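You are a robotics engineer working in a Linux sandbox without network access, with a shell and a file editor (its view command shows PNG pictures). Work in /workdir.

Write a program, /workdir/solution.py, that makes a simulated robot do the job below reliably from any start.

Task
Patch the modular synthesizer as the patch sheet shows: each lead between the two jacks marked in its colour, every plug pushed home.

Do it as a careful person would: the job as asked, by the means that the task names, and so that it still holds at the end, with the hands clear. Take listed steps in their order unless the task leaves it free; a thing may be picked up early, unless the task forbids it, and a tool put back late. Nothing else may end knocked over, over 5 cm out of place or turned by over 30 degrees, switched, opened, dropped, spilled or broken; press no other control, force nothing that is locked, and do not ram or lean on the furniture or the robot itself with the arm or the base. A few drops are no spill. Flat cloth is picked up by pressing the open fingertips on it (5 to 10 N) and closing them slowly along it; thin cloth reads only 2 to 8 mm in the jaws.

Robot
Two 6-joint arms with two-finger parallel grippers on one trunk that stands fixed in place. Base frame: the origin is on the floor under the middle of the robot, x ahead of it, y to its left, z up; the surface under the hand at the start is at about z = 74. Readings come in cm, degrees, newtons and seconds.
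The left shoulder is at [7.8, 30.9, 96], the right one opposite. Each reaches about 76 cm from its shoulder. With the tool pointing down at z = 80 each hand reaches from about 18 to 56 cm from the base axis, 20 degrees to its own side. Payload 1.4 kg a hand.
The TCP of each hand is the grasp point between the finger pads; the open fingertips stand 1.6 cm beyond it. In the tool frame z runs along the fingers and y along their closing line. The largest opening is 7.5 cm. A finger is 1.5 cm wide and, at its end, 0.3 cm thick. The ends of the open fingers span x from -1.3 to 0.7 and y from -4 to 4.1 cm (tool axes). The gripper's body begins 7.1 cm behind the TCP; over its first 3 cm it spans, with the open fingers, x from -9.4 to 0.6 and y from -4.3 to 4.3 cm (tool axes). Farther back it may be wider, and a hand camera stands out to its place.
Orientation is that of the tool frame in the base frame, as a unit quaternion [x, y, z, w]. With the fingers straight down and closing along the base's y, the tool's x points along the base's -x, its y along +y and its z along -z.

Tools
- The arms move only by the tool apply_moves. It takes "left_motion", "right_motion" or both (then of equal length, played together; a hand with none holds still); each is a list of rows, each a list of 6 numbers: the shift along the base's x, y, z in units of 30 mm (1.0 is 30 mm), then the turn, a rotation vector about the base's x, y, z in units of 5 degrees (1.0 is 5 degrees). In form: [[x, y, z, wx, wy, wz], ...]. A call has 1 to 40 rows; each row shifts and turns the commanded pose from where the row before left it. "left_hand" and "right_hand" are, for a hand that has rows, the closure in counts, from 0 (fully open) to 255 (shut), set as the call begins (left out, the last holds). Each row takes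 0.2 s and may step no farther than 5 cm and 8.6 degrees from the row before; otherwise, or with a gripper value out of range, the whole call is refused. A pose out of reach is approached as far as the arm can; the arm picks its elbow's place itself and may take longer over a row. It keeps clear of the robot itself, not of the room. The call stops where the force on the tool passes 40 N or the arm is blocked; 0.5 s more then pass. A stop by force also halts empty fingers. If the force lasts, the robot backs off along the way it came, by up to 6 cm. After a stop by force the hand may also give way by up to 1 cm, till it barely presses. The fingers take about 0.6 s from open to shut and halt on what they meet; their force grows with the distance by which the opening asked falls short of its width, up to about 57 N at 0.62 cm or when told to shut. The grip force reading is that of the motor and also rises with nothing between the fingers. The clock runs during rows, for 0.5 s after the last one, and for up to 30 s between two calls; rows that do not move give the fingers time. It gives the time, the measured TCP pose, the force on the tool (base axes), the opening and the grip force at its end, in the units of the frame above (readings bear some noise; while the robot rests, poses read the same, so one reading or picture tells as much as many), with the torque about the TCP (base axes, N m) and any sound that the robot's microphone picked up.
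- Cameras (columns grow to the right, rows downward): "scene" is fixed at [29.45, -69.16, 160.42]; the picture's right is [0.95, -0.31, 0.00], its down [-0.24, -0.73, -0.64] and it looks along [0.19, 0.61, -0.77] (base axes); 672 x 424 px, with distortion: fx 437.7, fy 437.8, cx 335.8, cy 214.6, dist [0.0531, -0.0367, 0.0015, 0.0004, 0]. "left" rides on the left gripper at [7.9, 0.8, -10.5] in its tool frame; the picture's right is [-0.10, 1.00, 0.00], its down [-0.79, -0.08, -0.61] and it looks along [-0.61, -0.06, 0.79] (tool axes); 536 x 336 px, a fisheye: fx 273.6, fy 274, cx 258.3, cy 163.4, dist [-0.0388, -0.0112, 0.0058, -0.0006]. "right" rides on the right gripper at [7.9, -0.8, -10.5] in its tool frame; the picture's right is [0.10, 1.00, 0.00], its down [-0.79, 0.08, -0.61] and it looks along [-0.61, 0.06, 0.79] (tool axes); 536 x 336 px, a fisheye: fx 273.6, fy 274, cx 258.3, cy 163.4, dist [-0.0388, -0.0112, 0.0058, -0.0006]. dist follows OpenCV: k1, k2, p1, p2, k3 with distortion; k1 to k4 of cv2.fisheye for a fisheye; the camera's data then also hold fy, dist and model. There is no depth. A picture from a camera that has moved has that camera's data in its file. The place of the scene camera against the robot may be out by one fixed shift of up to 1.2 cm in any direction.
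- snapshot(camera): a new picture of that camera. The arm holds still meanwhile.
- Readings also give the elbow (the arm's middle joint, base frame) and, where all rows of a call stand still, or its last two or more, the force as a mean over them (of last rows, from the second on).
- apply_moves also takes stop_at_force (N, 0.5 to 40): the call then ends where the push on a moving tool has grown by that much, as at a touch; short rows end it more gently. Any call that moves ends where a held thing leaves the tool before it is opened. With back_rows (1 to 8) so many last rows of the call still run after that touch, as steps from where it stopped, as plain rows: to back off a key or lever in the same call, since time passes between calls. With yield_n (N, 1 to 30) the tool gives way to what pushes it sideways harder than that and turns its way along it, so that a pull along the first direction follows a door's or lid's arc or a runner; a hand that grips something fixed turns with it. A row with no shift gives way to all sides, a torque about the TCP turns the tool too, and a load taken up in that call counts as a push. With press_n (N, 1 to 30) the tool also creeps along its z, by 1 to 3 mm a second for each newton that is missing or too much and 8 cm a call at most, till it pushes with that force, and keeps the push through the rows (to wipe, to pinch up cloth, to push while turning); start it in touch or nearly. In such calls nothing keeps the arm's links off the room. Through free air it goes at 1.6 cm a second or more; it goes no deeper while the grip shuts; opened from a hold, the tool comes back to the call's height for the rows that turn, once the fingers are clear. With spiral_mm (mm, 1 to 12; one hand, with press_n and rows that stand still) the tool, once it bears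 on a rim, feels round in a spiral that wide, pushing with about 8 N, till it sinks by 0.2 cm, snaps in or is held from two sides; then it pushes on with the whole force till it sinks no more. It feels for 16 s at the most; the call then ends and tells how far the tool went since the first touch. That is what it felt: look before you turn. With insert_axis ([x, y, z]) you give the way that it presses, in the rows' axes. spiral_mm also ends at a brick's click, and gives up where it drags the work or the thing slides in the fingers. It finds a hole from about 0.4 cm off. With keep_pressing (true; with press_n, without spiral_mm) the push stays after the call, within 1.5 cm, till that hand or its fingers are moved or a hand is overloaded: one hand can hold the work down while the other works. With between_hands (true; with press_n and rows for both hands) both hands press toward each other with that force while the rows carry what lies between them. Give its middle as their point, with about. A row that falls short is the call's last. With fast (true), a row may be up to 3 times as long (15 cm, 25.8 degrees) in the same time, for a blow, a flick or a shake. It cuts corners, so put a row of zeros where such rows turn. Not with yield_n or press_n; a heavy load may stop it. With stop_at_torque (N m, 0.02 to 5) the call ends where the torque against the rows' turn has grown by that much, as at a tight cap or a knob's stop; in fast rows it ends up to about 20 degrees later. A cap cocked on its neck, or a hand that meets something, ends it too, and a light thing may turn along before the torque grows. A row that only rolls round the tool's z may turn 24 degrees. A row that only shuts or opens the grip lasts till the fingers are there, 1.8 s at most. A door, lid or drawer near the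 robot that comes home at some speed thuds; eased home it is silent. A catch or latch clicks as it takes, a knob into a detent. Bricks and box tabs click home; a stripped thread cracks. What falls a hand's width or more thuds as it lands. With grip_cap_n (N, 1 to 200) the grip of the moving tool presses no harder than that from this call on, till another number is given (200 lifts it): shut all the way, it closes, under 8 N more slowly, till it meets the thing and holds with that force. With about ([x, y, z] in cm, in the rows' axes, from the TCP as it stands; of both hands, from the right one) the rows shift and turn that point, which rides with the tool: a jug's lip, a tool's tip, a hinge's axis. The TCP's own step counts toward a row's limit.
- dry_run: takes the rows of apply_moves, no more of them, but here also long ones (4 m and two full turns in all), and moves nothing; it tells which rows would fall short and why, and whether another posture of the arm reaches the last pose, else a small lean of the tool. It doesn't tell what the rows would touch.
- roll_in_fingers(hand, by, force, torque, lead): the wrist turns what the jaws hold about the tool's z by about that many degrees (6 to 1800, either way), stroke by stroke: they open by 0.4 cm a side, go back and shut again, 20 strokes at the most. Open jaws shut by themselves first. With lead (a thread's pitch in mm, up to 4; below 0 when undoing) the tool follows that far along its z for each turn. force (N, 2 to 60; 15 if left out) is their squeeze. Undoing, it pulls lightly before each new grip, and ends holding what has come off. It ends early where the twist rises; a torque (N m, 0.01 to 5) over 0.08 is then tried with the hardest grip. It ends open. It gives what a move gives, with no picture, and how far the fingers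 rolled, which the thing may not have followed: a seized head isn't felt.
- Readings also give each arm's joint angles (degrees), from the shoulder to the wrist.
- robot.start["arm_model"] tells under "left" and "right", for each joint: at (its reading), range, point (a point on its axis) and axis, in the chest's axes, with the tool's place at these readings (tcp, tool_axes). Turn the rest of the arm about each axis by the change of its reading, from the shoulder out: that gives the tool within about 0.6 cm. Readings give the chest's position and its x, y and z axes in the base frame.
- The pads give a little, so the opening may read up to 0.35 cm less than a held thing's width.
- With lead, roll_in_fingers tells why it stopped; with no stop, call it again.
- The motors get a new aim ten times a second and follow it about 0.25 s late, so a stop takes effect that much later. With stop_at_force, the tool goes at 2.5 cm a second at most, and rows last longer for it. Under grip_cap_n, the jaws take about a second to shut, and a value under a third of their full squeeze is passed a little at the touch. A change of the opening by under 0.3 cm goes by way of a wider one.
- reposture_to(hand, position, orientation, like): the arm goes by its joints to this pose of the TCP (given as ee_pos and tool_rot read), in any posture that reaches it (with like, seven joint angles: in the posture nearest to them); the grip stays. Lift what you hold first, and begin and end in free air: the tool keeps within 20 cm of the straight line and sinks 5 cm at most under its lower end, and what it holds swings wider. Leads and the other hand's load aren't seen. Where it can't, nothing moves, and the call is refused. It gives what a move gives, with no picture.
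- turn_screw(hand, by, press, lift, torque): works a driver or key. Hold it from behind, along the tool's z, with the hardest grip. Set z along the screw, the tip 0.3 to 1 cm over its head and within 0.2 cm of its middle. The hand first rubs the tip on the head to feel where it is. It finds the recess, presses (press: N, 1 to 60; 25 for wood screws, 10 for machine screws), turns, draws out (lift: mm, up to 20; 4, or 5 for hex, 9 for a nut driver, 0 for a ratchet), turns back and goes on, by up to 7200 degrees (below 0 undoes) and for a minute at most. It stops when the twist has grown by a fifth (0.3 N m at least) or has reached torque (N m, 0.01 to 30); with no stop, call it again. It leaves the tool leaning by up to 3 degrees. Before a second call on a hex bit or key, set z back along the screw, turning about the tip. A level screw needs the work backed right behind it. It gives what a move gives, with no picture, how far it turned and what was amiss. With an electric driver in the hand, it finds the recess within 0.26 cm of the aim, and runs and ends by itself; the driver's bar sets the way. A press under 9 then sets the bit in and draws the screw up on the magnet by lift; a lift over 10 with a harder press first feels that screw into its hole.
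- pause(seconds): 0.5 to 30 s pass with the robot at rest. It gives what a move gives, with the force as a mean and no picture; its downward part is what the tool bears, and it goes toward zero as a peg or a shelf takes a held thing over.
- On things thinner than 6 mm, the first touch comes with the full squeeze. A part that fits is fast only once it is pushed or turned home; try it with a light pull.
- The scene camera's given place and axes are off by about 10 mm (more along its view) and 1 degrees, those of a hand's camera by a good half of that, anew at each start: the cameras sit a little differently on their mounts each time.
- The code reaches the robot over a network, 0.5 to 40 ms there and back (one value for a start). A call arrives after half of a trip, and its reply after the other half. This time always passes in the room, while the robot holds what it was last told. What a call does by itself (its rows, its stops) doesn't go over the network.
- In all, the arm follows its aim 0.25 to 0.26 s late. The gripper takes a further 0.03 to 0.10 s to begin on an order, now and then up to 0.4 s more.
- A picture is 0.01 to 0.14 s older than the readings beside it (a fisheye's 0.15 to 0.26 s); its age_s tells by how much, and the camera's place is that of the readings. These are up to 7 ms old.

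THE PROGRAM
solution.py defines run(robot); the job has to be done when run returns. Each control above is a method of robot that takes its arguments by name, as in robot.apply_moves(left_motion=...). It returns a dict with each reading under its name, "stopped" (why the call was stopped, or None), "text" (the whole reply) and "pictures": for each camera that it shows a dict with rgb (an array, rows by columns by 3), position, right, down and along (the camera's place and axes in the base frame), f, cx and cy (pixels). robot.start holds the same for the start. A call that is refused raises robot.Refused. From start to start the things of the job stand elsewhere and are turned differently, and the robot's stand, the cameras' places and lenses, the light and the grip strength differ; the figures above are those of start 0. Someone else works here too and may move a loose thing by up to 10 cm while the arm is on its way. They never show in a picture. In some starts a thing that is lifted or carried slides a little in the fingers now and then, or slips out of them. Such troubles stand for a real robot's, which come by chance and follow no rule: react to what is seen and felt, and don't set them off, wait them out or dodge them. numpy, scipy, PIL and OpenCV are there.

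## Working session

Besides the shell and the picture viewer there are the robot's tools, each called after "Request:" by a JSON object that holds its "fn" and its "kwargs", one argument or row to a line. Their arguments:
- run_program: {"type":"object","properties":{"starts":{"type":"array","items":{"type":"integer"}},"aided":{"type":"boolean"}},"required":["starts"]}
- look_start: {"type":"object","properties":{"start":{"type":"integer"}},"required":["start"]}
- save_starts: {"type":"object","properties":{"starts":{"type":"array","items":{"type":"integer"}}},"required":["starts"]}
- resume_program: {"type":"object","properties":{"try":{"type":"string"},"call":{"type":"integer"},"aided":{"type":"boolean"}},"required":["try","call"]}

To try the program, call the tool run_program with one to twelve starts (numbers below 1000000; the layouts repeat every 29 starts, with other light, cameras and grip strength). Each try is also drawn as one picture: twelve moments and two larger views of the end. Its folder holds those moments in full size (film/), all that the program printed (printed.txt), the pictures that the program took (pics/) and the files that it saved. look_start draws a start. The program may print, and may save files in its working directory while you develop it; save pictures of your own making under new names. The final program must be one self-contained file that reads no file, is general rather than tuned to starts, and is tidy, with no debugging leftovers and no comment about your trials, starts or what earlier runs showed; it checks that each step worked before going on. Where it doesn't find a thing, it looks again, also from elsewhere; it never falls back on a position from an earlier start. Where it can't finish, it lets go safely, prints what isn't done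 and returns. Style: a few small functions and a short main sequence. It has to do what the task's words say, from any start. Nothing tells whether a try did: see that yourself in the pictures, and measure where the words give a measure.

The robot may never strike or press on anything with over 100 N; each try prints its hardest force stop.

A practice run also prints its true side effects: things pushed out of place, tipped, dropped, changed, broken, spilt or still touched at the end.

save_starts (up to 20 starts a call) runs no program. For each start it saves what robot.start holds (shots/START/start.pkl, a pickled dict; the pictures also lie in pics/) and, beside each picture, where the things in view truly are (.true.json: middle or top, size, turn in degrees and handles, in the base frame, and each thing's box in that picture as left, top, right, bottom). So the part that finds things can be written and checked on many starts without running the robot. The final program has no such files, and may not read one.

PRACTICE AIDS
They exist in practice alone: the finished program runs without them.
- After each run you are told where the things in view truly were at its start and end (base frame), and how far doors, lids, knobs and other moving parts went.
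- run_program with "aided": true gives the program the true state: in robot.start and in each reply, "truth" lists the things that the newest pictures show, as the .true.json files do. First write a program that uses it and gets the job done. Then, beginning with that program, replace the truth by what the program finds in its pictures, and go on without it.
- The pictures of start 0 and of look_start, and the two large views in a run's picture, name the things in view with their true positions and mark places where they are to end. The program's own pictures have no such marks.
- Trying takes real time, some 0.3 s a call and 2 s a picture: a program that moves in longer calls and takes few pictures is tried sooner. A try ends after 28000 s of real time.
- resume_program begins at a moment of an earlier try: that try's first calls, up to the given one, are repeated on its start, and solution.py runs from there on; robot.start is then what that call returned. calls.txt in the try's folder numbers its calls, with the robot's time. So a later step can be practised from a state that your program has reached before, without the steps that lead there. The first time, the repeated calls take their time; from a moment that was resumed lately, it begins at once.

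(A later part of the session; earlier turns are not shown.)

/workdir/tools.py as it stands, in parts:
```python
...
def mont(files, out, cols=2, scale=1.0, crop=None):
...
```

```bash
cd /workdir; cat src/2_vision.py; cat src/3_plugs.py
```

```text
# ---------------------------------------------------------------- pictures

class View:
    """A picture from a hand's fisheye camera, with the camera's pose."""

    def __init__(self, picture, pose):
        self.rgb = np.asarray(picture["rgb"], np.float32)
        self.pose, self.eye = pose, pose[:3, 3]
        self.focal = np.array([picture["f"], picture["fy"]])
        self.centre = np.array([picture["cx"], picture["cy"]])
        self.lens = np.r_[np.asarray(picture["dist"])[::-1], 1]

    def project(self, points):
        local = (points - self.eye) @ self.pose[:3, :3]
        off = np.hypot(local[..., 0], local[..., 1]) + 1e-9
        angle = np.arctan2(off, local[..., 2])
        scale = angle * np.polyval(self.lens, angle ** 2) / off
        return local[..., :2] * scale[..., None] * self.focal + self.centre

    def rays(self, pixels):
        flat = (np.asarray(pixels, float) - self.centre) / self.focal
        angle = off = norm(flat, axis=-1, keepdims=True) + 1e-9
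        for _ in range(8):
            angle = off / np.polyval(self.lens, angle ** 2)
        return np.concatenate([flat / off * np.sin(angle), np.cos(angle)], -1) @ self.pose[:3, :3].T

    def rectify(self, board, step, margin=0):
        """The picture redrawn on the plane of a board."""
        pixels = self.project(apply(board, board_grid(step, margin))).astype(np.float32)
        return cv2.remap(self.rgb, pixels, None, cv2.INTER_CUBIC)

    def tint(self, colour):
        """How surely (0 to 1) each pixel has a lead's colour. Wood is as warm as some, but paler."""
        hue, saturation, value = cv2.split(cv2.cvtColor(self.rgb, cv2.COLOR_RGB2HSV))
        middle, width = HUES[colour]
        off = np.abs((hue - middle + 180) % 360 - 180)
        least = np.interp(hue, [0, 12, 27, 60, 80, 330, 360], [0.5, 0.55, 0.68, 0.4, 0.27, 0.27, 0.5])
        return (ramp(off, width + 2, width - 2) * ramp(saturation, least - 0.04, least + 0.04)
                * ramp(saturation * value, 12, 24)).astype(np.float32)


def sample(image, pixels):
    if image.ndim == 3:
        return np.stack([sample(channel, pixels) for channel in cv2.split(image)], -1)
    return map_coordinates(image, [pixels[..., 1], pixels[..., 0]], order=1)


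def peak_offset(before, at, after):
    return np.clip(0.5 * (before - after) / np.minimum(before - 2 * at + after, -1e-9), -1, 1)


def find_edges(image, pixels, normals, reach, tint=None):
    """The steepest fall (in a colour picture: change) along each normal, and its size.

    With a tint, an edge counts for more where the tint ends at it.
    """
    steps = np.arange(-reach - 0.75, reach + 0.8, 0.25)
    profile = sample(image, pixels[:, None] + steps[:, None] * normals[:, None])
    fall = profile[:, :-6] - profile[:, 6:]
    fall = cv2.GaussianBlur(norm(fall, axis=-1) if image.ndim == 3 else fall, (0, 1), 2)
    favour = 1
    if tint is not None:
        inner, outer = (sample(tint, pixels[:, None] + (steps[3:-3, None] + side) * normals[:, None]) for side in (-2, 2.5))
        favour = (0.3 + inner) * (1.25 - outer)
    peaks = fall >= cv2.dilate(fall, np.ones((1, 3)))
    best = np.clip((fall * favour * peaks).argmax(1), 1, fall.shape[1] - 2)
    before, at, after = (fall[np.arange(len(best)), best + k] for k in (-1, 0, 1))
    found = steps[best + 3] + 0.25 * peak_offset(before, at, after)
    return pixels + found[:, None] * normals, np.where((at >= before) & (at >= after), at, 0)


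def normals_of(tangents):
    return np.c_[tangents[:, 1], -tangents[:, 0]] / norm(tangents, axis=1, keepdims=True)


def adjust(pose, misfit, scale):
    """The pose near the given one that makes the misfit least, heedless of outliers."""
    def moved(change):
        return pose @ shift(*change[:3]) @ turn(*change[3:])
    fit = least_squares(lambda change: misfit(moved(change)), np.zeros(6), loss="cauchy", f_scale=scale,
                        x_scale=[1, 1, 1, 5, 5, 5], xtol=1e-4, ftol=1e-4, max_nfev=40)
    return moved(fit.x), fit.fun


def deviation(pose, expected, spread):
    """How far a pose is from the expected one, in units of the spread of its three shifts and turns."""
    between = inv(expected) @ pose
    return np.r_[between[:3, 3], rotation_vector(between)] / spread


# ---------------------------------------------------------------- the camera on the hand

def finger_outline():
    """Points on the outline of the open fingers, and the outline's direction at them (tool axes)."""
    z = np.linspace(-3.5, 1.3, 16)
    back = np.c_[np.full(16, 0.7), 3.75 + np.interp(z, [-4, -2, 0, 1.6], [1.97, 1.09, 0.52, 0.29]), z]
    end = np.linspace((0.7, 3.97, 1.6), (0.7, 3.82, 1.6), 5)
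    sole = np.linspace((0.45, 3.75, 1.6), (0, 3.75, 1.6), 4)
    z = np.linspace(1.3, -2, 14)
    front = np.c_[np.interp(z, [-2, 0, 1.6], [-3, -1.8, -0.41]), np.full(14, 3.75), z]
    parts = [(part * (1, side, 1), side) for side in (-1, 1) for part in (back, end, sole, front)]
    return (np.vstack([part for part, _ in parts]),
            np.vstack([-side * np.gradient(part, axis=0) for part, side in parts]))


def fit_mount(pictures, nominal):
    """The camera's true pose on the hand, from the open fingers in its pictures; None if unclear."""
    view = View(pictures[0], nominal)
    darkness = 255 - np.max([np.mean(picture["rgb"], axis=2) for picture in pictures], axis=0).astype(np.float32)
    points, along = finger_outline()
    normals = normals_of(view.project(points + 0.01 * along) - view.project(points))
    shifts = np.mgrid[-1.5:1.6:0.15, -1.5:1.6:0.15, -1.5:1.6:0.15].reshape(3, -1).T
    pixels, soft = view.project(points + shifts[:, None]), cv2.GaussianBlur(darkness, (0, 0), 1)
    contrast = sample(soft, pixels - 1.5 * normals) - sample(soft, pixels + 1.5 * normals)
    hand = shift(*shifts[np.sqrt(np.maximum(contrast, 0)).sum(1).argmax()])
    for reach in (4, 2.5, 2):
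        edges, contrast = find_edges(darkness, view.project(apply(hand, points)), normals, reach)
        weight = ramp(contrast, 2, 10)
        hand, misfit = adjust(hand, lambda pose: np.r_[
            weight * ((view.project(apply(pose, points)) - edges) * normals).sum(1),
            rotation_vector(pose) / 0.5], 0.5)
    good = (weight > 0.9) & (np.abs(misfit[:-3]) < 0.8)
    dbg("mount", hand[:3, 3], rotation_vector(hand), good.reshape(2, -1).mean(1))  #DBG
    return inv(hand) @ nominal if good.reshape(2, -1).mean(1).min() > 0.7 else None


# ---------------------------------------------------------------- the panel and the sheet

def board_grid(step, margin=0):
    x, y = np.meshgrid(np.arange(-21 - margin, 21.001 + margin, step), np.arange(-4 - margin, 19.001 + margin, step))
    return np.stack([x, y, 0 * x], -1)


def drawing(discs):
    """The look of a board on which discs are drawn, given as (places, radius, brightness)."""
    image = np.zeros(board_grid(0.05).shape[:2], np.float32)
    for places, radius, brightness in discs:
        for x, y, _ in places:
            cv2.circle(image, (round((x + 21) * 320), round((y + 4) * 320)), round(radius * 320), brightness, -1, shift=4)
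    return cv2.GaussianBlur(image, (0, 0), 1.8)


def match_marks(view, board, look, marks, step, reach):
    """For each mark (x, y, half size), how well its look matches at each shift within the reach."""
    image = view.rectify(board, step, reach).min(2)
    look = cv2.GaussianBlur(look, (0, 0), step * 6)[::round(step / 0.05), ::round(step / 0.05)]
    scores = []
    for x, y, half in marks:
        left, top, size = round((x + 21 - half) / step), round((y + 4 - half) / step), round(2 * half / step) + 1
        wide = size + 2 * round(reach / step)
        scores.append(cv2.matchTemplate(image[top:top + wide, left:left + wide],
                                        look[top:top + size, left:left + size], cv2.TM_CCOEFF_NORMED))
    return np.array(scores)


def fit_board(view, board, look, marks):
    """Refine a board's pose, up to 3 cm off, by its marks. Gives the pose and how many marks fit."""
    scores = np.maximum(match_marks(view, board, look, marks, 0.1, 3) - 0.5, 0)
    votes = cv2.GaussianBlur(sum(cv2.dilate(score, np.ones((7, 7))) for score in scores), (0, 0), 2)
    y, x = np.unravel_index(votes.argmax(), votes.shape)
    board = board @ shift(x * 0.1 - 3, y * 0.1 - 3, 0)
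    for step, reach, scale in ((0.1, 1, 3), (0.1, 0.5, 1), (0.05, 0.25, 0.3)):
        points, seen = [], []
        for (u, v, _), score in zip(marks, match_marks(view, board, look, marks, step, reach)):
            y, x = np.unravel_index(score.argmax(), score.shape)
            if score[y, x] > 0.7 and 0 < min(x, y) and max(x, y) < len(score) - 1:
                points.append((u, v, 0))
                seen.append((u + (x + peak_offset(*score[y, x - 1:x + 2])) * step - reach,
                             v + (y + peak_offset(*score[y - 1:y + 2, x])) * step - reach, 0))
        if len(points) < 8:
            return board, 0
        pixels = view.project(apply(board, seen))
        board, misfit = adjust(board, lambda pose: (view.project(apply(pose, points)) - pixels).ravel(), scale)
    return board, int((norm(misfit.reshape(-1, 2), axis=1) < 0.7).sum())


def search_board(view, slope, height, look, marks):
    """Find a board that stands anywhere on the table by its marks. Gives the pose and how many fit."""
    points, spots = marks * (1, 1, 0), np.zeros(view.rgb.shape[:2], np.float32)
    x, y, half = marks[0]
    mark = look[round((y + 4 - half) * 20):round((y + 4 + half) * 20), round((x + 21 - half) * 20):round((x + 21 + half) * 20)]
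    for size in (11, 13, 17, 21, 27):
        padded = np.pad(view.rgb.min(2), size // 2, mode="edge")
        pattern = cv2.resize(mark, (size, size), interpolation=cv2.INTER_AREA)
        spots = np.maximum(spots, cv2.matchTemplate(padded, pattern, cv2.TM_CCOEFF_NORMED))
    spots = cv2.GaussianBlur(cv2.dilate(ramp(spots, 0.55, 0.8), np.ones((5, 5))), (0, 0), 2)
    places = np.mgrid[20:90:0.8, -50:60:0.8, height:height + 1].reshape(3, -1).T
    guesses = []
    for yaw in range(-32, 33, 4):
        offsets = apply(board_at((0, 0, 0), slope, yaw), points[:len(JACKS)])
        score = sample(spots, view.project(places[:, None] + offsets)).sum(1)
        guesses.append((score.max(), yaw, places[score.argmax()]))
    guesses.sort(key=lambda guess: -guess[0])
    return max((fit_board(view, board_at(place, slope, yaw), look, marks) for _, yaw, place in guesses[:4]),
               key=lambda fit: fit[1])


def marks_of(*groups):
    return np.vstack([np.c_[places[:, :2].round(1), np.full(len(places), half)] for places, half in groups])



# ---------------------------------------------------------------- the plugs

def plug_pattern(angle, step):
    """Weights that add up to 1 on a barrel lying at this heading, and to less on any other shape."""
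    x, y = np.meshgrid(*[np.arange(-3, 3.001, step)] * 2)
    along, across = apply(turn(0, 0, -angle), np.stack([x, y, 0 * x], -1)).transpose(2, 0, 1)[:2]
    across = np.abs(across)
    parts = ((1.0, (np.abs(along) < 1.4) & (across < 0.55)), (0.3, (np.abs(along + 2.3) < 0.5) & (across < 0.2)),
             (-1.0, (np.abs(along) < 2.4) & (np.abs(across - 1.3) < 0.3)), (-0.6, (np.abs(along - 2.5) < 0.5) & (across < 0.8)))
    return sum(weight * part / part.sum() for weight, part in parts).astype(np.float32) / 1.3


def spot_plugs(view, colour, height=MAT + RADIUS, step=0.15):
    """The rough poses of the plugs of a colour that lie flat in a view, the clearest first."""
    x, y = np.meshgrid(np.arange(-30, 30, step) + view.eye[0] + 10, np.arange(-36, 36, step) + view.eye[1])
    places = np.stack([x, y, 0 * x + height], -1)
    flat = cv2.remap(view.tint(colour), view.project(places).astype(np.float32), None, cv2.INTER_LINEAR)
    angles = np.arange(-180, 180, 10)
    scores = np.array([cv2.filter2D(flat, -1, plug_pattern(angle, step)) for angle in angles])
    best, plugs = scores.max(0), []
    while best.max() > 0.55 and len(plugs) < 4:
        row, column = np.unravel_index(best.argmax(), best.shape)
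        plugs.append(shift(*places[row, column]) @ turn(0, 0, angles[scores[:, row, column].argmax()]) @ shift(-BARREL / 2, 0, 0))
        dbg("spot", colour, best.max(), places[row, column], heading(plugs[-1][:, 0]))  #DBG
        cv2.circle(best, (column, row), round(1.8 / step), 0, -1)
    return plugs


def barrel_outline(view, plug):
    """Points of the barrel (plug axes) that make its outline in a view, and the outline's direction."""
    eye = apply(inv(plug), view.eye)
    facing, limb = np.arctan2(eye[2], eye[1]), np.arccos(min(RADIUS / norm(eye[1:]), 1))
    rear = 2 * np.pi - limb if eye[0] < 0 else -limb
    parts = [np.linspace(start, end, count + 2)[1:-1] for start, end, count in (
        ((0, -limb), (BARREL, -limb), 9), ((BARREL, -limb), (BARREL, limb), 13),
        ((BARREL, limb), (0, limb), 9), ((0, limb), (0, rear), 15))]
    parts = [np.c_[x, RADIUS * np.cos(facing + angle), RADIUS * np.sin(facing + angle)] for x, angle in map(np.transpose, parts)]
    return np.vstack(parts), np.vstack([np.gradient(part, axis=0) for part in parts])


def centre_plug(view, tint, plug, reach):
    """Shift a plug across the line of sight, by up to the reach, onto the best patch of its colour."""
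    outline = view.project(apply(plug, barrel_outline(view, plug)[0]))
    middle = apply(plug, (BARREL / 2, 0, 0))
    pixel, size = view.project(middle), view.focal[0] / norm(middle - view.eye)
    half, reach = int(np.abs(outline - pixel).max() + 0.6 * size), int(reach * size) + 1
    inside = cv2.fillConvexPoly(np.zeros((2 * half + 1,) * 2, np.uint8), cv2.convexHull(np.int32(outline - pixel + half + 0.5)), 1)
    gap = cv2.distanceTransform(1 - inside, cv2.DIST_L2, 3)
    around = (gap > 1) & (gap < 0.4 * size)
    patch = cv2.getRectSubPix(tint, (2 * (half + reach) + 1,) * 2, pixel.tolist())
    score = cv2.matchTemplate(patch, np.float32(inside / inside.sum() - around / around.sum()), cv2.TM_CCORR)
    score -= 0.1 * ((np.indices(score.shape) - reach) ** 2).sum(0) / reach ** 2
    found = pixel + np.array(np.unravel_index(score.argmax(), score.shape))[::-1] - reach
    return shift(*view.eye + view.rays(found) * norm(middle - view.eye) - middle) @ plug, score.max()


def fit_plug(view, colour, expected, spread, reach, tilts=(0,)):
    """Fit a plug's pose to its outline. Gives the pose and the share of the outline that fits."""
    image, tint = view.rgb - 0.7 * view.rgb.mean(2, keepdims=True), view.tint(colour)
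    plug, score = max((centre_plug(view, tint, expected @ turn(0, tilt, 0), reach) for tilt in tilts), key=lambda fit: fit[1])
    for reach in (4, 3, 2, 1.5):
        points, along = barrel_outline(view, plug)
        pixels = view.project(apply(plug, points))
        normals = normals_of(view.project(apply(plug, points + 0.01 * along)) - pixels)
        normals *= np.sign(((pixels - pixels.mean(0)) * normals).sum())
        edges, contrast = find_edges(image, pixels, normals, reach, tint)
        boot = view.project(apply(plug, np.linspace((-0.3, 0, 0), (BOOT - 0.5, 0, 0), 12)))
        size = view.focal[0] / norm(plug[:3, 3] - view.eye)
        free = (points[:, 0] > 0) | (norm(pixels[:, None] - boot, axis=2).min(1) > 0.45 * size)
        spacing = norm(view.project(apply(plug, points + along)) - pixels, axis=1)
        weight, scale = ramp(contrast, 2, 8) * free * np.sqrt(ramp(spacing, 0, 2)), reach / 4
        plug, misfit = adjust(plug, lambda pose: np.r_[
            weight * ((view.project(apply(pose, points)) - edges) * normals).sum(1),
            scale * deviation(pose, expected, spread)], scale)
    good = (contrast > 5) & free & (np.abs(misfit[:-6]) < weight)
    view.fit = (view.project(apply(plug, points)), edges, weight, misfit, score)  #DBG
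    return plug, spacing[good].sum() / spacing[free].sum() * (score > 0.2)
```

```bash
cd /workdir; cat src/4_arm.py; cat src/dbg.py; cat x1.py; cat x3.py; cat tools.py; cat show.py; cat t3.py
```

```text
# ---------------------------------------------------------------- the arms

class Arm:
    """One arm, steered by its joints so that their friction can be allowed for."""

    def __init__(self, robot, side):
        self.robot, self.side, start = robot, side, robot.start
        model, chest = start["arm_model"][side], frame(np.transpose(start["chest axes"]), start["chest position"])
        self.zero, self.limits, points, axes = (np.array(model[key], float)[JOINTS] for key in ("at", "range", "point", "axis"))
        self.points, self.axes = apply(chest, points), axes / norm(axes, axis=1, keepdims=True) @ chest[:3, :3].T
        self.home = chest @ frame(Rotation.from_matrix(np.transpose(model["tool_axes"])).as_matrix(), model["tcp"])
        self.read(start)
        self.lose_aim()
        picture = start["pictures"][side]
        axes = Rotation.from_matrix(np.transpose([picture[key] for key in ("right", "down", "along")]))
        self.mount = inv(self.pose) @ frame(axes.as_matrix(), picture["position"])
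        self.pictures = [picture]

    def read(self, reply):
        self.pose = frame(Rotation.from_quat(reply[self.side + "_tool_rot"]).as_matrix(), reply[self.side + "_ee_pos"])
        self.joints = np.array(reply[self.side + "_joint angles"], float)[JOINTS]
        self.width, self.force = reply[self.side + "_width"], np.array(reply[self.side + "_wrist_force"])

    def lose_aim(self):
        self.aim, self.lags = self.joints.copy(), np.array([-DRAG, DRAG])

    def chain(self, joints):
        """The tool's pose, and the joints' axes and a point on each, at these angles."""
        link, axes, points = np.eye(4), [], []
        for axis, point, angle in zip(self.axes, self.points, joints - self.zero):
            axes.append(link[:3, :3] @ axis)
            points.append(apply(link, point))
            link = link @ shift(*point) @ turn(*axis * angle) @ shift(*-point)
        return link @ self.home, np.array(axes), np.array(points)

    def solve(self, pose, margin=3):
        """The joint angles that reach a pose, or None."""
        joints = np.array([0, 30, 70, 40, 90, 0.0])
        for _ in range(40):
            tool, axes, points = self.chain(joints)
            error = np.r_[pose[:3, 3] - tool[:3, 3], 20 * np.radians(rotation_vector(pose @ inv(tool)))]
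            if norm(error) < 0.003:
                return joints
            jacobian = np.c_[np.cross(axes, tool[:3, 3] - points), 20 * axes].T
            step = np.degrees(np.linalg.solve(jacobian.T @ jacobian + np.eye(6), jacobian.T @ error))
            joints = np.clip(joints + step * min(1, 25 / np.abs(step).max()), self.limits[:, 0] + margin, self.limits[:, 1] - margin)
        return None

    def rows(self, start, end, pace):
        """Rows that turn the joints evenly from one aim to another, by at most the pace (cm) each."""
        count = 1
        while True:
            poses = [self.chain(joints)[0] for joints in np.linspace(start, end, count + 1)]
            rows = np.array([np.r_[(after - before)[:3, 3] / 3, rotation_vector(after @ inv(before)) / 5]
                             for before, after in zip(poses, poses[1:])])
            excess = max(norm(rows[:, :3], axis=1).max() * 3, norm(rows[:, 3:], axis=1).max() * 3) / pace
            if excess <= 1:
                return rows.tolist()
            count = int(np.ceil(count * excess))

    def send(self, rows, opening=None, **options):
        if opening is not None:
            options[self.side + "_hand"] = int(np.clip(round(255 - opening * 34.2), 0, 255))
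        reply = self.robot.apply_moves(**{self.side + "_motion": rows}, **options)
        self.read(reply)
        if reply["stopped"] or "out of reach" in reply["text"]:
            self.lose_aim()
            raise Trouble(f"the {self.side} arm was held up")

    def move(self, *poses, pace=3.5, opening=None, learn=True):
        """Go through the poses, aiming each joint beyond its goal by as much as it will trail."""
        rows, aim, joints = [], self.aim, self.joints
        for pose in poses:
            goal = self.solve(pose)
            if goal is None:
                raise Trouble(f"the {self.side} arm cannot reach {pose[:3, 3].round()}")
            way = np.sign(goal - joints) * (np.abs(goal - joints) > 0.03)
            lag = np.where(way == 0, aim - joints, np.where(way > 0, self.lags[1], self.lags[0]))
            rows += self.rows(aim, joints + lag, 4.5) + self.rows(joints + lag, goal + lag, pace)
            aim, joints, before = goal + lag, goal, joints
        rows += [[0] * 6] * 2
        for first in range(0, len(rows), 40):
            self.send(rows[first:first + 40], opening)
        self.aim = aim
        dbg("  move", self.side, len(rows), self.pose[:3, 3], "err", (self.pose - poses[-1])[:3, 3], rotation_vector(self.pose @ inv(poses[-1])), "dq", goal - before, "qerr", self.joints - goal, "F", self.force, "w", self.width)  #DBG
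        if learn:
            for row, sign in enumerate((-1, 1)):
                self.lags[row] = np.where(way == sign, aim - self.joints, self.lags[row])

    def grip(self, opening, **options):
        self.send([[0] * 6] * 3, opening, **options)

    def look(self):
        picture = self.robot.snapshot(camera=self.side)["pictures"][self.side]
        if self.width > 7.2:
            self.pictures.append(picture)
        return View(picture, self.pose @ self.mount)



# ---- development logging and replay
import pickle as _pk, time as _tm, glob as _gl, os as _os, traceback as _tb
_LOG = []; _OUT = [None]; _N = [0]; _REC = []
REPLAY = eval(_os.environ.get('REPLAY', 'None'))
def dbg(*a, **keep):
    f = lambda x: np.array2string(np.asarray(x), precision=2, suppress_small=True, max_line_width=200) if isinstance(x, np.ndarray) else ('%.2f' % x if isinstance(x, (float, np.floating)) else str(x))
    print('[%d]' % _N[0], *map(f, a), file=_OUT[0], flush=True)
    if keep:
        _LOG.append((a[0], _N[0], {k: (dict(pose=v.pose, call=v.pic.get('call', 0), cam=v.pic.get('cam')) if isinstance(v, View) else v) for k, v in keep.items()}))
_vi = View.__init__
def _vinit(self, picture, *a, **k):
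    _vi(self, picture, *a, **k); self.pic = picture
View.__init__ = _vinit
def _slim(r):
    return {**r, 'pictures': {c: {**p, 'rgb': cv2.imencode('.png', np.asarray(p['rgb'], np.uint8))[1]} for c, p in r['pictures'].items()}}
def _full(r):
    return {**r, 'pictures': {c: {**p, 'rgb': cv2.imdecode(p['rgb'], 1)} for c, p in r['pictures'].items()}}
def load_run(d):
    return _pk.load(open(d + '/log.pkl', 'rb')), _pk.load(open(d + '/rec.pkl', 'rb'))
def view_of(rec, v):
    return View(_full(rec[v['call']][2])['pictures'][v['cam']], v['pose'])
class EndOfReplay(BaseException): pass
class _Rec:
    def __init__(s, r):
        s._r = r; s._old = _pk.load(open(REPLAY[0] + '/rec.pkl', 'rb'))[:REPLAY[1] + 1] if REPLAY else []
        s.start = _full(s._old[0][2]) if REPLAY else r.start; s.Refused = r.Refused if r else ValueError
        for c, p in s.start['pictures'].items(): p.update(call=0, cam=c)
        _REC.append(('start', {}, _slim(s.start))); s._warned = False
    def __getattr__(s, k):
        def call(**kw):
            _N[0] += 1
            if _N[0] < len(s._old):
                ok, okw, r = s._old[_N[0]]; r = _full(r)
                same = ok == k and okw.keys() == kw.keys() and all(np.shape(okw[x]) == np.shape(kw[x]) and (okw[x] == kw[x] or np.allclose(okw[x], kw[x], atol=.02)) for x in kw)
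                if not same and not s._warned: dbg('  !! REPLAY DIVERGES', k, ok); s._warned = True
                if ok != k: raise EndOfReplay()
            elif s._r is None: raise EndOfReplay()
            else: r = getattr(s._r, k)(**kw)
            for c, p in r['pictures'].items(): p.update(call=_N[0], cam=c)
            _REC.append((k, kw, _slim(r)))
            extra = [l for l in r['text'].split('\n') if not l.startswith(('left_', 'right_', 'clock', 'chest', 'left joints', 'right joints', 'taken'))]
            if extra or r.get('stopped'): dbg('  !!', k, r.get('stopped'), extra)
            if r.get('truth'): _LOG.append(('truth', _N[0], r['truth']))
            return r
        return call
if 'run' in globals():
    _run = run
    def run(robot):
        _OUT[0] = open('dbg.txt', 'w'); t = _tm.time()
        try: _run(_Rec(robot))
        finally:
            print('real time %.0f s, cpu %.0f s' % (_tm.time() - t, _tm.process_time())); _pk.dump(_LOG, open('log.pkl', 'wb')); _pk.dump(_REC, open('rec.pkl', 'wb'))

def grasp_pose(pitch, along=0.0, below=0.6):
    t = np.radians(pitch)
    return tool_at((along, 0, 1.6 * np.cos(t) + 0.7 * np.sin(t) - below), pitch)

def run(robot):
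    look=drawing([(JACKS,.85,1),(JACKS,.4,-.2),(SCREWS,.22,1)]); marks=marks_of((JACKS,1.1),(SCREWS,.5))
    L = Arm(robot, "left"); C = "yellow"
    L.move(tool_at((30, 12, 103), 10)); v = L.look(); pose1 = L.pose
    L.move(tool_at((33, 45, 99), 6)); v2 = L.look()
    m = fit_mount(L.pictures, L.mount)
    if m is not None: L.mount = m
    panel, n = search_board(View(v.pic, pose1 @ L.mount), PANEL_SLOPE, PANEL_HEIGHT, look, marks)
    v = View(v2.pic, L.pose @ L.mount)
    plug = min(spot_plugs(v, C)[:2], key=lambda p: p[1, 3])
    dbg("rough", plug[:3, 3], v=v, mount=L.mount)
    L.move(plug @ tool_at((-4, 3, 14), 10), opening=3.6)
    for pose, spread in ((tool_at((-1, 1, 7), 25), 2.5), (shift(0, 0, 4) @ grasp_pose(46), 1), (shift(0, 0, 1.8) @ grasp_pose(46), .6), (grasp_pose(46), .5)):
        v = L.look()
        plug, good = fit_plug(v, C, plug, np.array([spread, spread, spread, 1, 3 if spread > 1 else 1, 5]), reach=spread + .3)
        dbg("plug", good, plug[:3, 3], rotation_vector(plug), "tool in plug", (inv(plug) @ L.pose)[:3, 3], v=v, plug=plug, tool=L.pose)
        if good < .5: return
        L.move(plug @ pose, pace=2)
    L.grip(0)
    held = inv(grasp_pose(46))
    def see(tilts=range(-12, 13, 4)):
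        nonlocal held, panel
        v = L.look()
        p, good = fit_plug(v, C, L.pose @ held, np.array([.3, .05, .3, 1, 8, 1]), .5, tilts)
        held = inv(L.pose) @ p; G = inv(held)
        panel, n = fit_board(v, panel, look, marks)
        rel = inv(plugged(panel, 2, 0)) @ L.pose @ held
        dbg("held", good, L.width, G[:3, 3], np.degrees(np.arcsin(G[0, [2, 1]])), "panel", n, "tip", apply(rel, (TIP, 0, 0)) - (TIP, 0, 0), rotation_vector(rel), v=v, tool=L.pose, held=held, panel=panel)
    L.move(shift(0, 0, 4) @ L.pose)
    def plugged(panel, jack, depth): return panel @ shift(*JACKS[jack]) @ turn(0, 0, 90) @ turn(0, 90, 0) @ shift(depth - TIP, 0, 0)
    up = plugged(panel, 2, -9) @ inv(held)
    L.move(tool_at((L.pose[0, 3] - 5, L.pose[1, 3], up[2, 3]), 0), up); 
    for depth in (-4, -2, -1, -0.4, 0.5, 1.3):
        see()
        L.move(plugged(panel, 2, depth) @ inv(held), pace=1, learn=depth < 0)
    see()
    p = L.pose @ held
    L.grip(2.6); L.look()
    L.move(p @ grasp_pose(60, 0.0, .7), pace=1.5); L.look()
    L.grip(0); held = inv(L.pose) @ p
    def see2():
        nonlocal panel
        v = L.look(); panel, n = fit_board(v, panel, look, marks)
        rel = inv(plugged(panel, 2, 0)) @ L.pose @ held
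        dbg("push", n, "tip", apply(rel, (TIP, 0, 0)) - (TIP, 0, 0), "rear", rel[:3, 3], rotation_vector(rel), "F", L.force, L.pose[:3, 3], v=v, aim=L.aim, q=L.joints)
    see2()
    q0 = L.joints
    for force in (4, 8, 12, 16, 20, 24, 28):
        T, ax, pt = L.chain(q0)
        torque = np.cross(ax, (apply(T @ held, (3, 0, 0)) - pt) / 100) @ (-panel[:3, 2] * force)
        aim = q0 + np.degrees(torque / [80, 80, 80, 40, 15, 15])
        L.send(L.rows(L.aim, aim, 1) + [[0] * 6] * 2); L.aim = aim
        dbg("force", force, torque, aim - L.joints); see2()
    L.send(L.rows(L.aim, L.joints, 1) + [[0] * 6] * 2); L.aim = L.joints; see2()
    for force in (10, 15, 20, 25, 30):
        L.send([[0] * 6] * 8, press_n=force, insert_axis=list(-panel[:3, 2])); see2()
    L.grip(2.6)
    L.move(plugged(panel, 2, -5) @ inv(held)); L.look()
    L.move(shift(0, 10, 6) @ L.pose); L.look()
    robot.snapshot(camera="scene")

def grasp_pose(pitch, along=0.0, below=0.6):
    t = np.radians(pitch)
    return tool_at((along, 0, 1.6 * np.cos(t) + 0.7 * np.sin(t) - below), pitch)

def run(robot):
    look=drawing([(JACKS,.85,1),(JACKS,.4,-.2),(SCREWS,.22,1)]); marks=marks_of((JACKS,1.1),(SCREWS,.5))
    L = Arm(robot, "left"); C = "yellow"
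    L.move(tool_at((30, 12, 103), 10)); v = L.look(); pose1 = L.pose
    L.move(tool_at((33, 45, 99), 6)); v2 = L.look()
    m = fit_mount(L.pictures, L.mount)
    if m is not None: L.mount = m
    panel, n = search_board(View(v.pic, pose1 @ L.mount), PANEL_SLOPE, PANEL_HEIGHT, look, marks)
    v = View(v2.pic, L.pose @ L.mount)
    plug = min(spot_plugs(v, C)[:2], key=lambda p: p[1, 3])
    dbg("rough", plug[:3, 3], v=v, mount=L.mount)
    L.move(plug @ tool_at((-4, 3, 14), 10), opening=3.6)
    for pose, spread in ((tool_at((-1, 1, 7), 25), 2.5), (shift(0, 0, 4) @ grasp_pose(46), 1), (shift(0, 0, 1.8) @ grasp_pose(46), .6), (grasp_pose(46), .5)):
        v = L.look()
        plug, good = fit_plug(v, C, plug, np.array([spread, spread, spread, 1, 3 if spread > 1 else 1, 5]), reach=spread + .3)
        dbg("plug", good, plug[:3, 3], rotation_vector(plug), "tool in plug", (inv(plug) @ L.pose)[:3, 3], v=v, plug=plug, tool=L.pose)
        if good < .5: return
        L.move(plug @ pose, pace=2)
    L.grip(0)
    held = inv(grasp_pose(46))
    def see(tilts=range(-12, 13, 4)):
        nonlocal held, panel
        v = L.look()
        p, good = fit_plug(v, C, L.pose @ held, np.array([.3, .05, .3, 1, 8, 1]), .5, tilts)
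        held = inv(L.pose) @ p; G = inv(held)
        panel, n = fit_board(v, panel, look, marks)
        rel = inv(plugged(panel, 2, 0)) @ L.pose @ held
        dbg("held", good, L.width, G[:3, 3], np.degrees(np.arcsin(G[0, [2, 1]])), "panel", n, "tip", apply(rel, (TIP, 0, 0)) - (TIP, 0, 0), rotation_vector(rel), v=v, tool=L.pose, held=held, panel=panel)
    L.move(shift(0, 0, 4) @ L.pose)
    def plugged(panel, jack, depth): return panel @ shift(*JACKS[jack]) @ turn(0, 0, 90) @ turn(0, 90, 0) @ shift(depth - TIP, 0, 0)
    up = plugged(panel, 2, -9) @ inv(held)
    L.move(tool_at((L.pose[0, 3] - 5, L.pose[1, 3], up[2, 3]), 0), up); 
    for depth in (-4, -2, -1, -0.4, 0.5, 1.3):
        see()
        L.move(plugged(panel, 2, depth) @ inv(held), pace=1, learn=depth < 0)
    see()
    p = L.pose @ held
    L.grip(2.6); L.look()
    L.move(p @ grasp_pose(60, 0.0, .7), pace=1.5); L.look()
    L.grip(0); held = inv(L.pose) @ p
    def see2():
        nonlocal panel
        v = L.look(); panel, n = fit_board(v, panel, look, marks)
        rel = inv(plugged(panel, 2, 0)) @ L.pose @ held
        dbg("push", n, "tip", apply(rel, (TIP, 0, 0)) - (TIP, 0, 0), "rear", rel[:3, 3], rotation_vector(rel), "F", L.force, L.pose[:3, 3], v=v, aim=L.aim, q=L.joints)
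    see2()
    q0 = L.joints
    for force in (4, 8, 12, 16, 20, 24, 28):
        T, ax, pt = L.chain(q0)
        torque = np.cross(ax, (apply(T @ held, (3, 0, 0)) - pt) / 100) @ (-panel[:3, 2] * force)
        aim = q0 + np.degrees(torque / [80, 80, 80, 40, 15, 15])
        L.send(L.rows(L.aim, aim, 1) + [[0] * 6] * 2); L.aim = aim
        dbg("force", force, torque, aim - L.joints); see2()
    base = q0 + (L.aim - q0) * .6
    for j in range(6):
        for sg in (-1, 1):
            aim = base.copy(); aim[j] += sg * (1, 1, 1, 2, 2.5, 2.5)[j]
            L.send(L.rows(L.aim, aim, 1) + [[0] * 6] * 4); L.aim = aim
            dbg("id", j, aim - L.joints, L.force, aim=aim, q=L.joints)
    for force in (28, 34, 40, 46, 52):
        T, ax, pt = L.chain(q0)
        torque = np.cross(ax, (apply(T @ held, (3, 0, 0)) - pt) / 100) @ (-panel[:3, 2] * force)
        aim = q0 + np.degrees(torque / [80, 80, 80, 25, 12, 15])
        L.send(L.rows(L.aim, aim, 1) + [[0] * 6] * 2); L.aim = aim
        dbg("force", force, torque, aim - L.joints); see2()
    aim = L.joints; L.send(L.rows(L.aim, aim, 1) + [[0] * 6] * 2); L.aim = aim; see2()
import cv2, numpy as np, sys, glob
def mont(files, out, cols=2, scale=1.0, crop=None):
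    ims=[cv2.imread(f) if isinstance(f,str) else f for f in files]
    if crop: ims=[i[crop[1]:crop[3],crop[0]:crop[2]] for i in ims]
    ims=[cv2.resize(i,None,fx=scale,fy=scale,interpolation=cv2.INTER_CUBIC if scale>1 else cv2.INTER_AREA) if scale!=1 else i for i in ims]
    h=max(i.shape[0] for i in ims); w=max(i.shape[1] for i in ims)
    rows=-(-len(ims)//cols); M=np.zeros((rows*h,cols*w,3),np.uint8)
    for k,i in enumerate(ims):
        i=i.copy()
        if isinstance(files[k],str): cv2.putText(i,files[k].split('/')[-1][:-4],(3,14),0,0.5,(0,255,255),1)
        M[k//cols*h:k//cols*h+i.shape[0],k%cols*w:k%cols*w+i.shape[1]]=i
    cv2.imwrite(out,M)
def fitpic(view, half=40, k=5, flip=False):
    px,ed,w,mis=view.fit[:4]; c=px.mean(0).round().astype(int)
    im=np.pad(view.rgb[:,:,::-1].astype(np.uint8),((400,400),(400,400),(0,0)))[c[1]+400-half:c[1]+400+half,c[0]+400-half:c[0]+400+half]
    im=cv2.resize(im,None,fx=k,fy=k,interpolation=cv2.INTER_CUBIC)
    f=lambda p: tuple(((p-c+half+.5)*k-.5).round().astype(int).tolist())
    for p,e,ww in zip(px,ed,w):
        cv2.circle(im,f(p),1,(255,255,255),-1)
        if ww>.3: cv2.circle(im,f(e),2,(255,255,0),1)
    return im
import pickle,sys,glob
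d=sys.argv[1]; name=sys.argv[2] if len(sys.argv)>2 else None
T={}
try:
    for l in pickle.load(open(d+'/log.pkl','rb')):
        if l[0]=='truth' and name: T[l[1]]=[(t['centre'],t['yaw'],t['tilt']) for t in l[2] if t['name']==name+' plug']
except Exception as e: print(e)
last=None
for line in open(d+'/dbg.txt'):
    if 'spot' in line: continue
    if ' dq ' in line: line=line[:line.index(' dq ')]+line[line.index(' F '):]
    print(line.rstrip()[:220])
    n=int(line[1:line.index(']')]) if line[0]=='[' else -1
    if n in T and T[n]!=last: print('        TRUE',T[n]); last=T[n]
from core import *
import pickle,sys
class R: pass
def arm(i,side='left'):
    r=R(); r.start=pickle.load(open(f'shots/{i%29}/start.pkl','rb')); return Arm(r,side)
def plot(series,out,W=1400,H=150):
    M=np.full((H*len(series),W,3),255,np.uint8)
    for k,ss in enumerate(series):
        lo=min(s.min() for s in ss); hi=max(s.max() for s in ss)
        for s,c in zip(ss,((0,0,255),(255,0,0),(0,160,0))):
            P=np.c_[np.linspace(40,W-10,len(s)),k*H+H-8-(s-lo)/(hi-lo)*(H-16)].astype(np.int32); cv2.polylines(M,[P],False,c,1,cv2.LINE_AA)
            for p in P: cv2.circle(M,tuple(p.tolist()),2,c,-1)
        cv2.putText(M,'%.1f'%(hi-lo),(2,k*H+14),0,.45,(0,0,0))
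    cv2.imwrite(out,M)
if __name__=='__main__':
  for i in (0,1):
    rec=pickle.load(open(f'runs/009_start{i}/log.pkl','rb'))[-1][2]['rec']; A=arm(i)
    aim,q1,q2=(np.array([r[k] for r in rec]) for k in('aim','q1','q2'))
    print('creep',(q2-q1)[::5].round(2)); print([r['n'] for r in rec])
    P0=rec[0]['panel']; true=np.array([A.solve(P0@inv(r['panel'])@r['pose'],0) for r in rec])
    plot([(aim[:,j],q2[:,j],true[:,j]) for j in range(6)],f'tmp/p{i}.png')
```

View /workdir/start0/pics/000_scene.png

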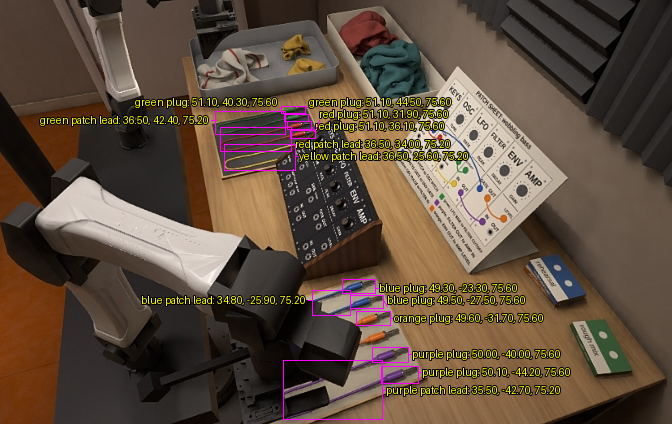

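```bash
cd /workdir; ls runs runs/007_start0 runs/007_start0/pics runs/014_start0; cat shots/0/pics/000_scene.true.json | head -c 2500; echo; cat runs/014_start0/printed.txt | tail -20
```

```text
runs:
003_start0
004_start0
005_start0
006_start0
007_start0
007_start1
007_start10
007_start13
007_start2
007_start3
008_start0
009_start0
009_start1
009_start10
010_start0
011_start0
012_start0
013_start0
014_start0

runs/007_start0:
calls.txt
film
film.png
log.pkl
pics
printed.txt
solution.py

runs/007_start0/pics:
000_left.json
000_left.png
000_right.json
000_right.png
000_scene.json
000_scene.png
002_right.json
002_right.png
005_left.json
005_left.png
007_left.json
007_left.png
010_left.json
010_left.png
012_right.json
012_right.png

runs/014_start0:
calls.txt
dbg.txt
film
film.png
log.pkl
pics
printed.txt
rec.pkl
solution.py
{"time_s": 0.0, "things": [{"name": "red patch lead", "centre": [36.5, 34.0, 75.2], "corners": [[27.4, 32.3, 75.1], [47.4, 31.9, 75.6], [47.4, 36.1, 75.6], [27.3, 35.7, 75.1]], "top_z": 75.6, "box": [220, 127, 291, 151]}, {"name": "red plug", "centre": [51.1, 36.1, 75.6], "size": [1.4, 1.4, 7.8], "yaw": -90.0, "tilt": 90, "foot_top_z": [74.9, 76.4], "box": [287, 121, 311, 129]}, {"name": "red plug", "centre": [51.1, 31.9, 75.6], "size": [1.4, 1.4, 7.8], "yaw": -90.0, "tilt": 90, "foot_top_z": [74.9, 76.3], "box": [290, 130, 315, 138]}, {"name": "blue patch lead", "centre": [34.8, -25.9, 75.2], "corners": [[25.8, -27.9, 75.1], [45.8, -27.6, 75.6], [45.6, -23.4, 75.6], [25.5, -24.5, 75.1]], "top_z": 75.6, "box": [312, 290, 350, 315]}, {"name": "blue plug", "centre": [49.3, -23.3, 75.6], "size": [1.4, 1.4, 7.8], "yaw": -88.0, "tilt": 90, "foot_top_z": [74.9, 76.4], "box": [342, 279, 375, 293]}, {"name": "blue plug", "centre": [49.5, -27.5, 75.6], "size":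 [1.4, 1.4, 7.8], "yaw": -88.0, "tilt": 90, "foot_top_z": [74.9, 76.3], "box": [350, 295, 383, 308]}, {"name": "yellow patch lead", "centre": [36.5, 25.6, 75.2], "corners": [[27.0, 24.3, 75.1], [47.4, 23.5, 75.6], [47.4, 27.7, 75.6], [26.9, 27.0, 75.1]], "top_z": 75.6, "box": [224, 144, 295, 170]}, {"name": "yellow plug", "centre": [51.1, 27.7, 75.6], "size": [1.4, 1.4, 7.8], "yaw": -90.0, "tilt": 90, "foot_top_z": [74.9, 76.4]}, {"name": "green patch lead", "centre": [36.5, 42.4, 75.2], "corners": [[27.3, 40.6, 75.1], [47.4, 40.3, 75.6], [47.4, 44.5, 75.6], [26.9, 43.8, 75.1]], "top_z": 75.6, "box": [215, 111, 285, 134]}, {"name": "green plug", "centre": [51.1, 44.5, 75.6], "size": [1.4, 1.4, 7.8], "yaw": -90.0, "tilt": 90, "foot_top_z": [74.9, 76.3], "box": [281, 106, 305, 113]}, {"name": "green plug", "centre": [51.1, 40.3, 75.6], "size": [1.4, 1.4, 7.8], "yaw": -90.0, "tilt": 90, "foot_top_z": [74.9, 76.4], "box": [284, 114, 308, 121]}, {"name": "purple patch lead", "centre": [35.5, -42.7, 75.2], "corners": [[26.0, -44.4, 75.1], [46.4, -44.4, 75.6], [46.3, -40.2, 75.6], [25.8, -41.7, 75.1]], "top_z": 75.6, "box": [283, 360, 382, 419]}, {"name": "purple plug", "centre": [50.0, -40.0, 75.6], "size": [1.4, 1.4, 7.8], "yaw": -88.0, "tilt": 90, "foot_top_z": [74.9, 76.4], "box": [372, 347, 408, 362]}, {"name": "purple plug", "centre": [50.1, -44.2, 75.6], "size": [1.4, 1.4, 7.8], "yaw": -88.0, "tilt": 90, "foot_top_z": [74.9, 76.3], "box": [381, 366, 418, 383]}, {"name": "orange patch lead", "centre": [35.1, -3
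real time 132 s, cpu 6 s
```

```bash
cd /workdir; python3 -c "
from tools import *
mont(['runs/007_start%d/pics/%s.png'%(s,p) for s in (0,1,13) for p in ('005_left','007_left')],'tmp/m.png',2,1.3)
"; cat runs/007_start0/calls.txt; sed -n 1,40p runs/007_start0/solution.py
```

```text
1 2.0 s apply_moves
2 2.0 s snapshot
3 5.1 s apply_moves
4 5.1 s snapshot
5 6.9 s apply_moves
6 6.9 s snapshot
7 10.2 s apply_moves
8 10.3 s snapshot
9 12.8 s apply_moves
10 12.8 s snapshot
import sys; sys.path.insert(0,'/workdir')
from dev import *
def run(robot):
    Arm.verbose=False
    L, R = Arm(robot, 'left'), Arm(robot, 'right')
    R.go([30, -38, 101], orient(8)); R.snap()
    L.go([30, 12, 103], orient(10)); L.snap()
    L.go([40, 12, 103], orient(32),hand=255); L.snap()
    L.go([33, 45, 99], orient(6),hand=0); L.snap()
    R.go([33, -16, 99], orient(6)); R.snap()
    pickle.dump(L.log+R.log, open('log.pkl', 'wb'))[ WARN:0@0.024] global loadsave.cpp:275 findDecoder imread_('runs/007_start1/pics/005_left.png'): can't open/read file: check file path/integrity
Traceback (most recent call last):
  File "<string>", line 3, in <module>
    mont(['runs/007_start%d/pics/%s.png'%(s,p) for s in (0,1,13) for p in ('005_left','007_left')],'tmp/m.png',2,1.3)
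    ~~~~^^^^^^^^^^^^^^^^^^^^^^^^^^^^^^^^^^^^^^^^^^^^^^^^^^^^^^^^^^^^^^^^^^^^^^^^^^^^^^^^^^^^^^^^^^^^^^^^^^^^^^^^^^^^^
  File "/workdir/tools.py", line 5, in mont
    ims=[cv2.resize(i,None,fx=scale,fy=scale,interpolation=cv2.INTER_CUBIC if scale>1 else cv2.INTER_AREA) if scale!=1 else i for i in ims]
         ~~~~~~~~~~^^^^^^^^^^^^^^^^^^^^^^^^^^^^^^^^^^^^^^^^^^^^^^^^^^^^^^^^^^^^^^^^^^^^^^^^^^^^^^^^^^^^^^^
cv2.error: OpenCV(4.12.0) /io/opencv/modules/imgproc/src/resize.cpp:4208: error: (-215:Assertion failed) !ssize.empty() in function 'resize'
```

View /workdir/tmp/m.png

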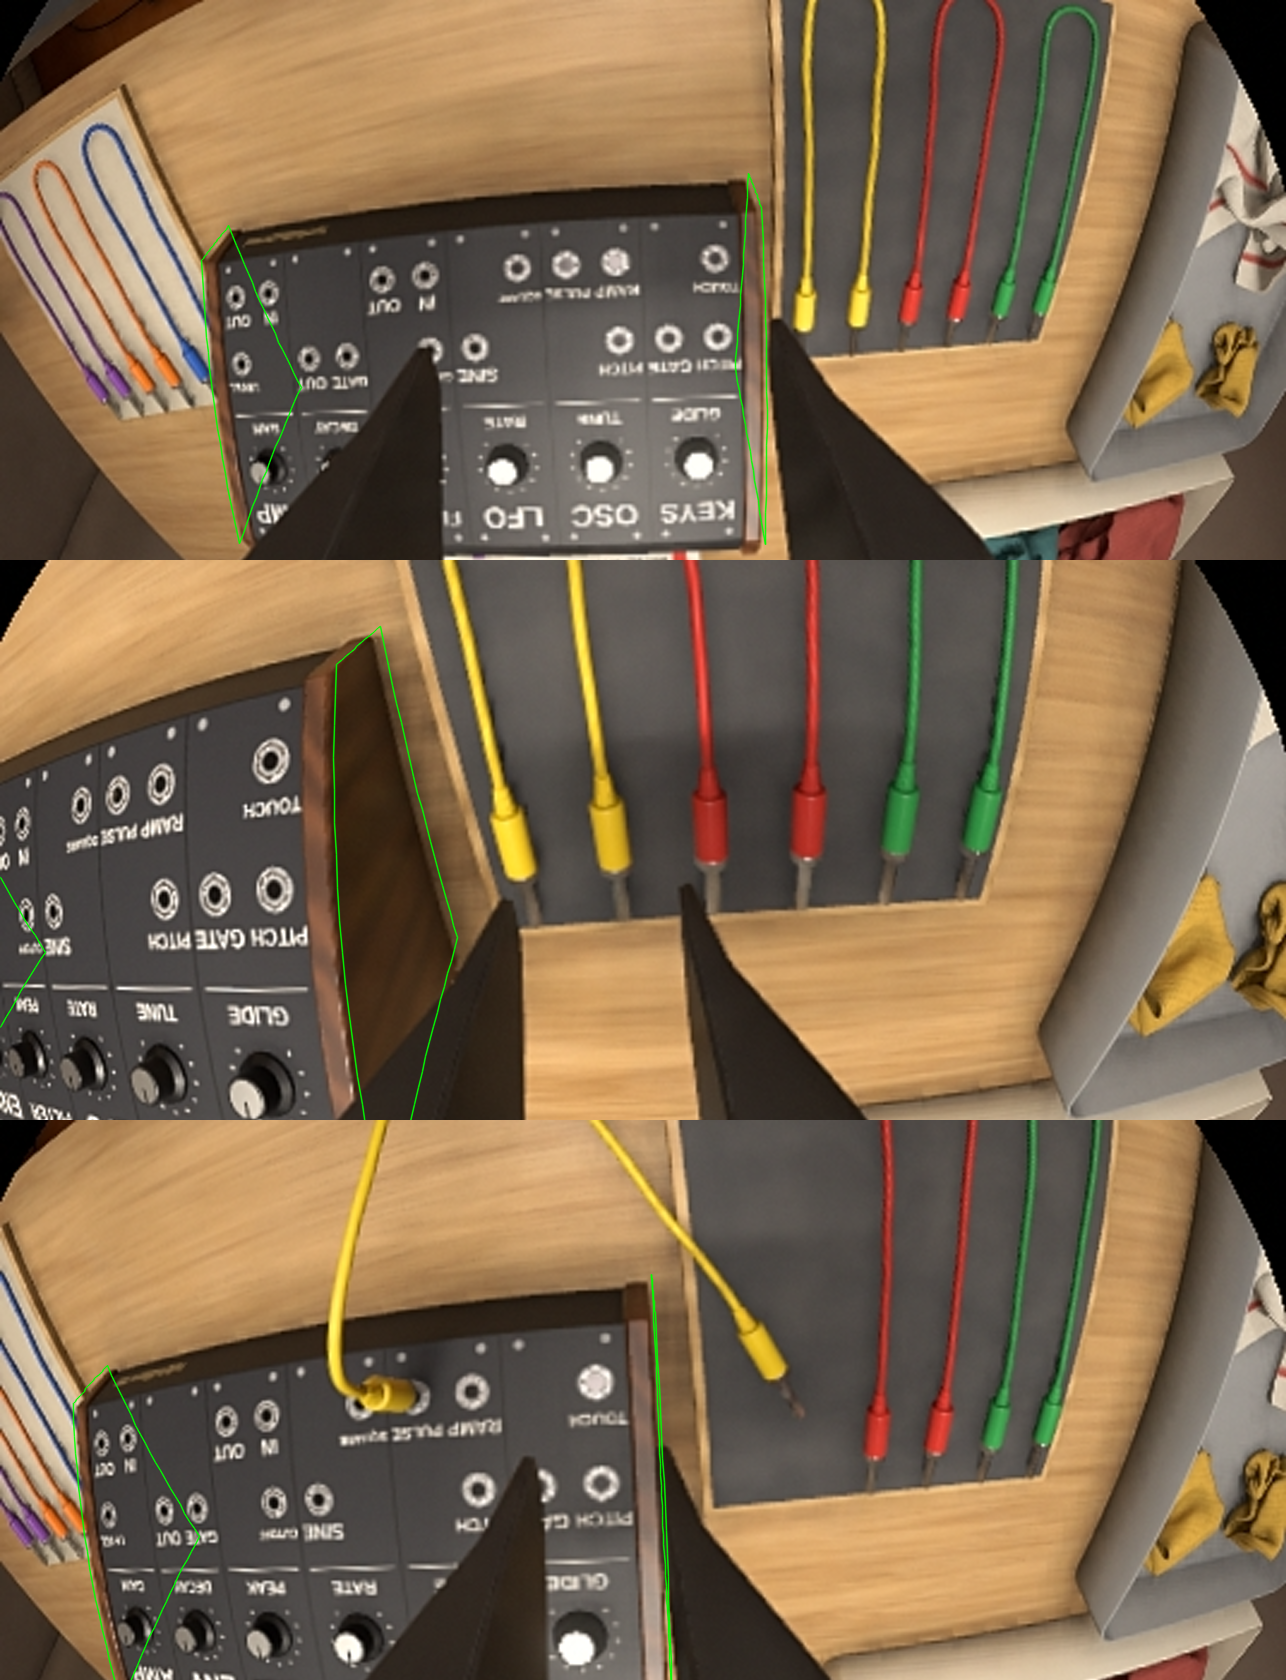

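```bash
cd /workdir; ls runs/007_start1/pics runs/007_start13/pics; python3 -c "
from tools import *
import glob
fs=[]
for s in (0,1,13):
    f=sorted(glob.glob('runs/007_start%d/pics/0*_left.png'%s)); fs+=f[1:3]
mont(fs,'tmp/m.png',2,1.3)
"
```

```text
runs/007_start1/pics:
000_left.json
000_left.png
000_right.json
000_right.png
000_scene.json
000_scene.png
002_right.json
002_right.png
004_left.json
004_left.png
007_left.json
007_left.png
009_left.json
009_left.png
012_right.json
012_right.png

runs/007_start13/pics:
000_left.json
000_left.png
000_right.json
000_right.png
000_scene.json
000_scene.png
002_right.json
002_right.png
005_left.json
005_left.png
007_left.json
007_left.png
010_left.json
010_left.png
012_right.json
012_right.png
```

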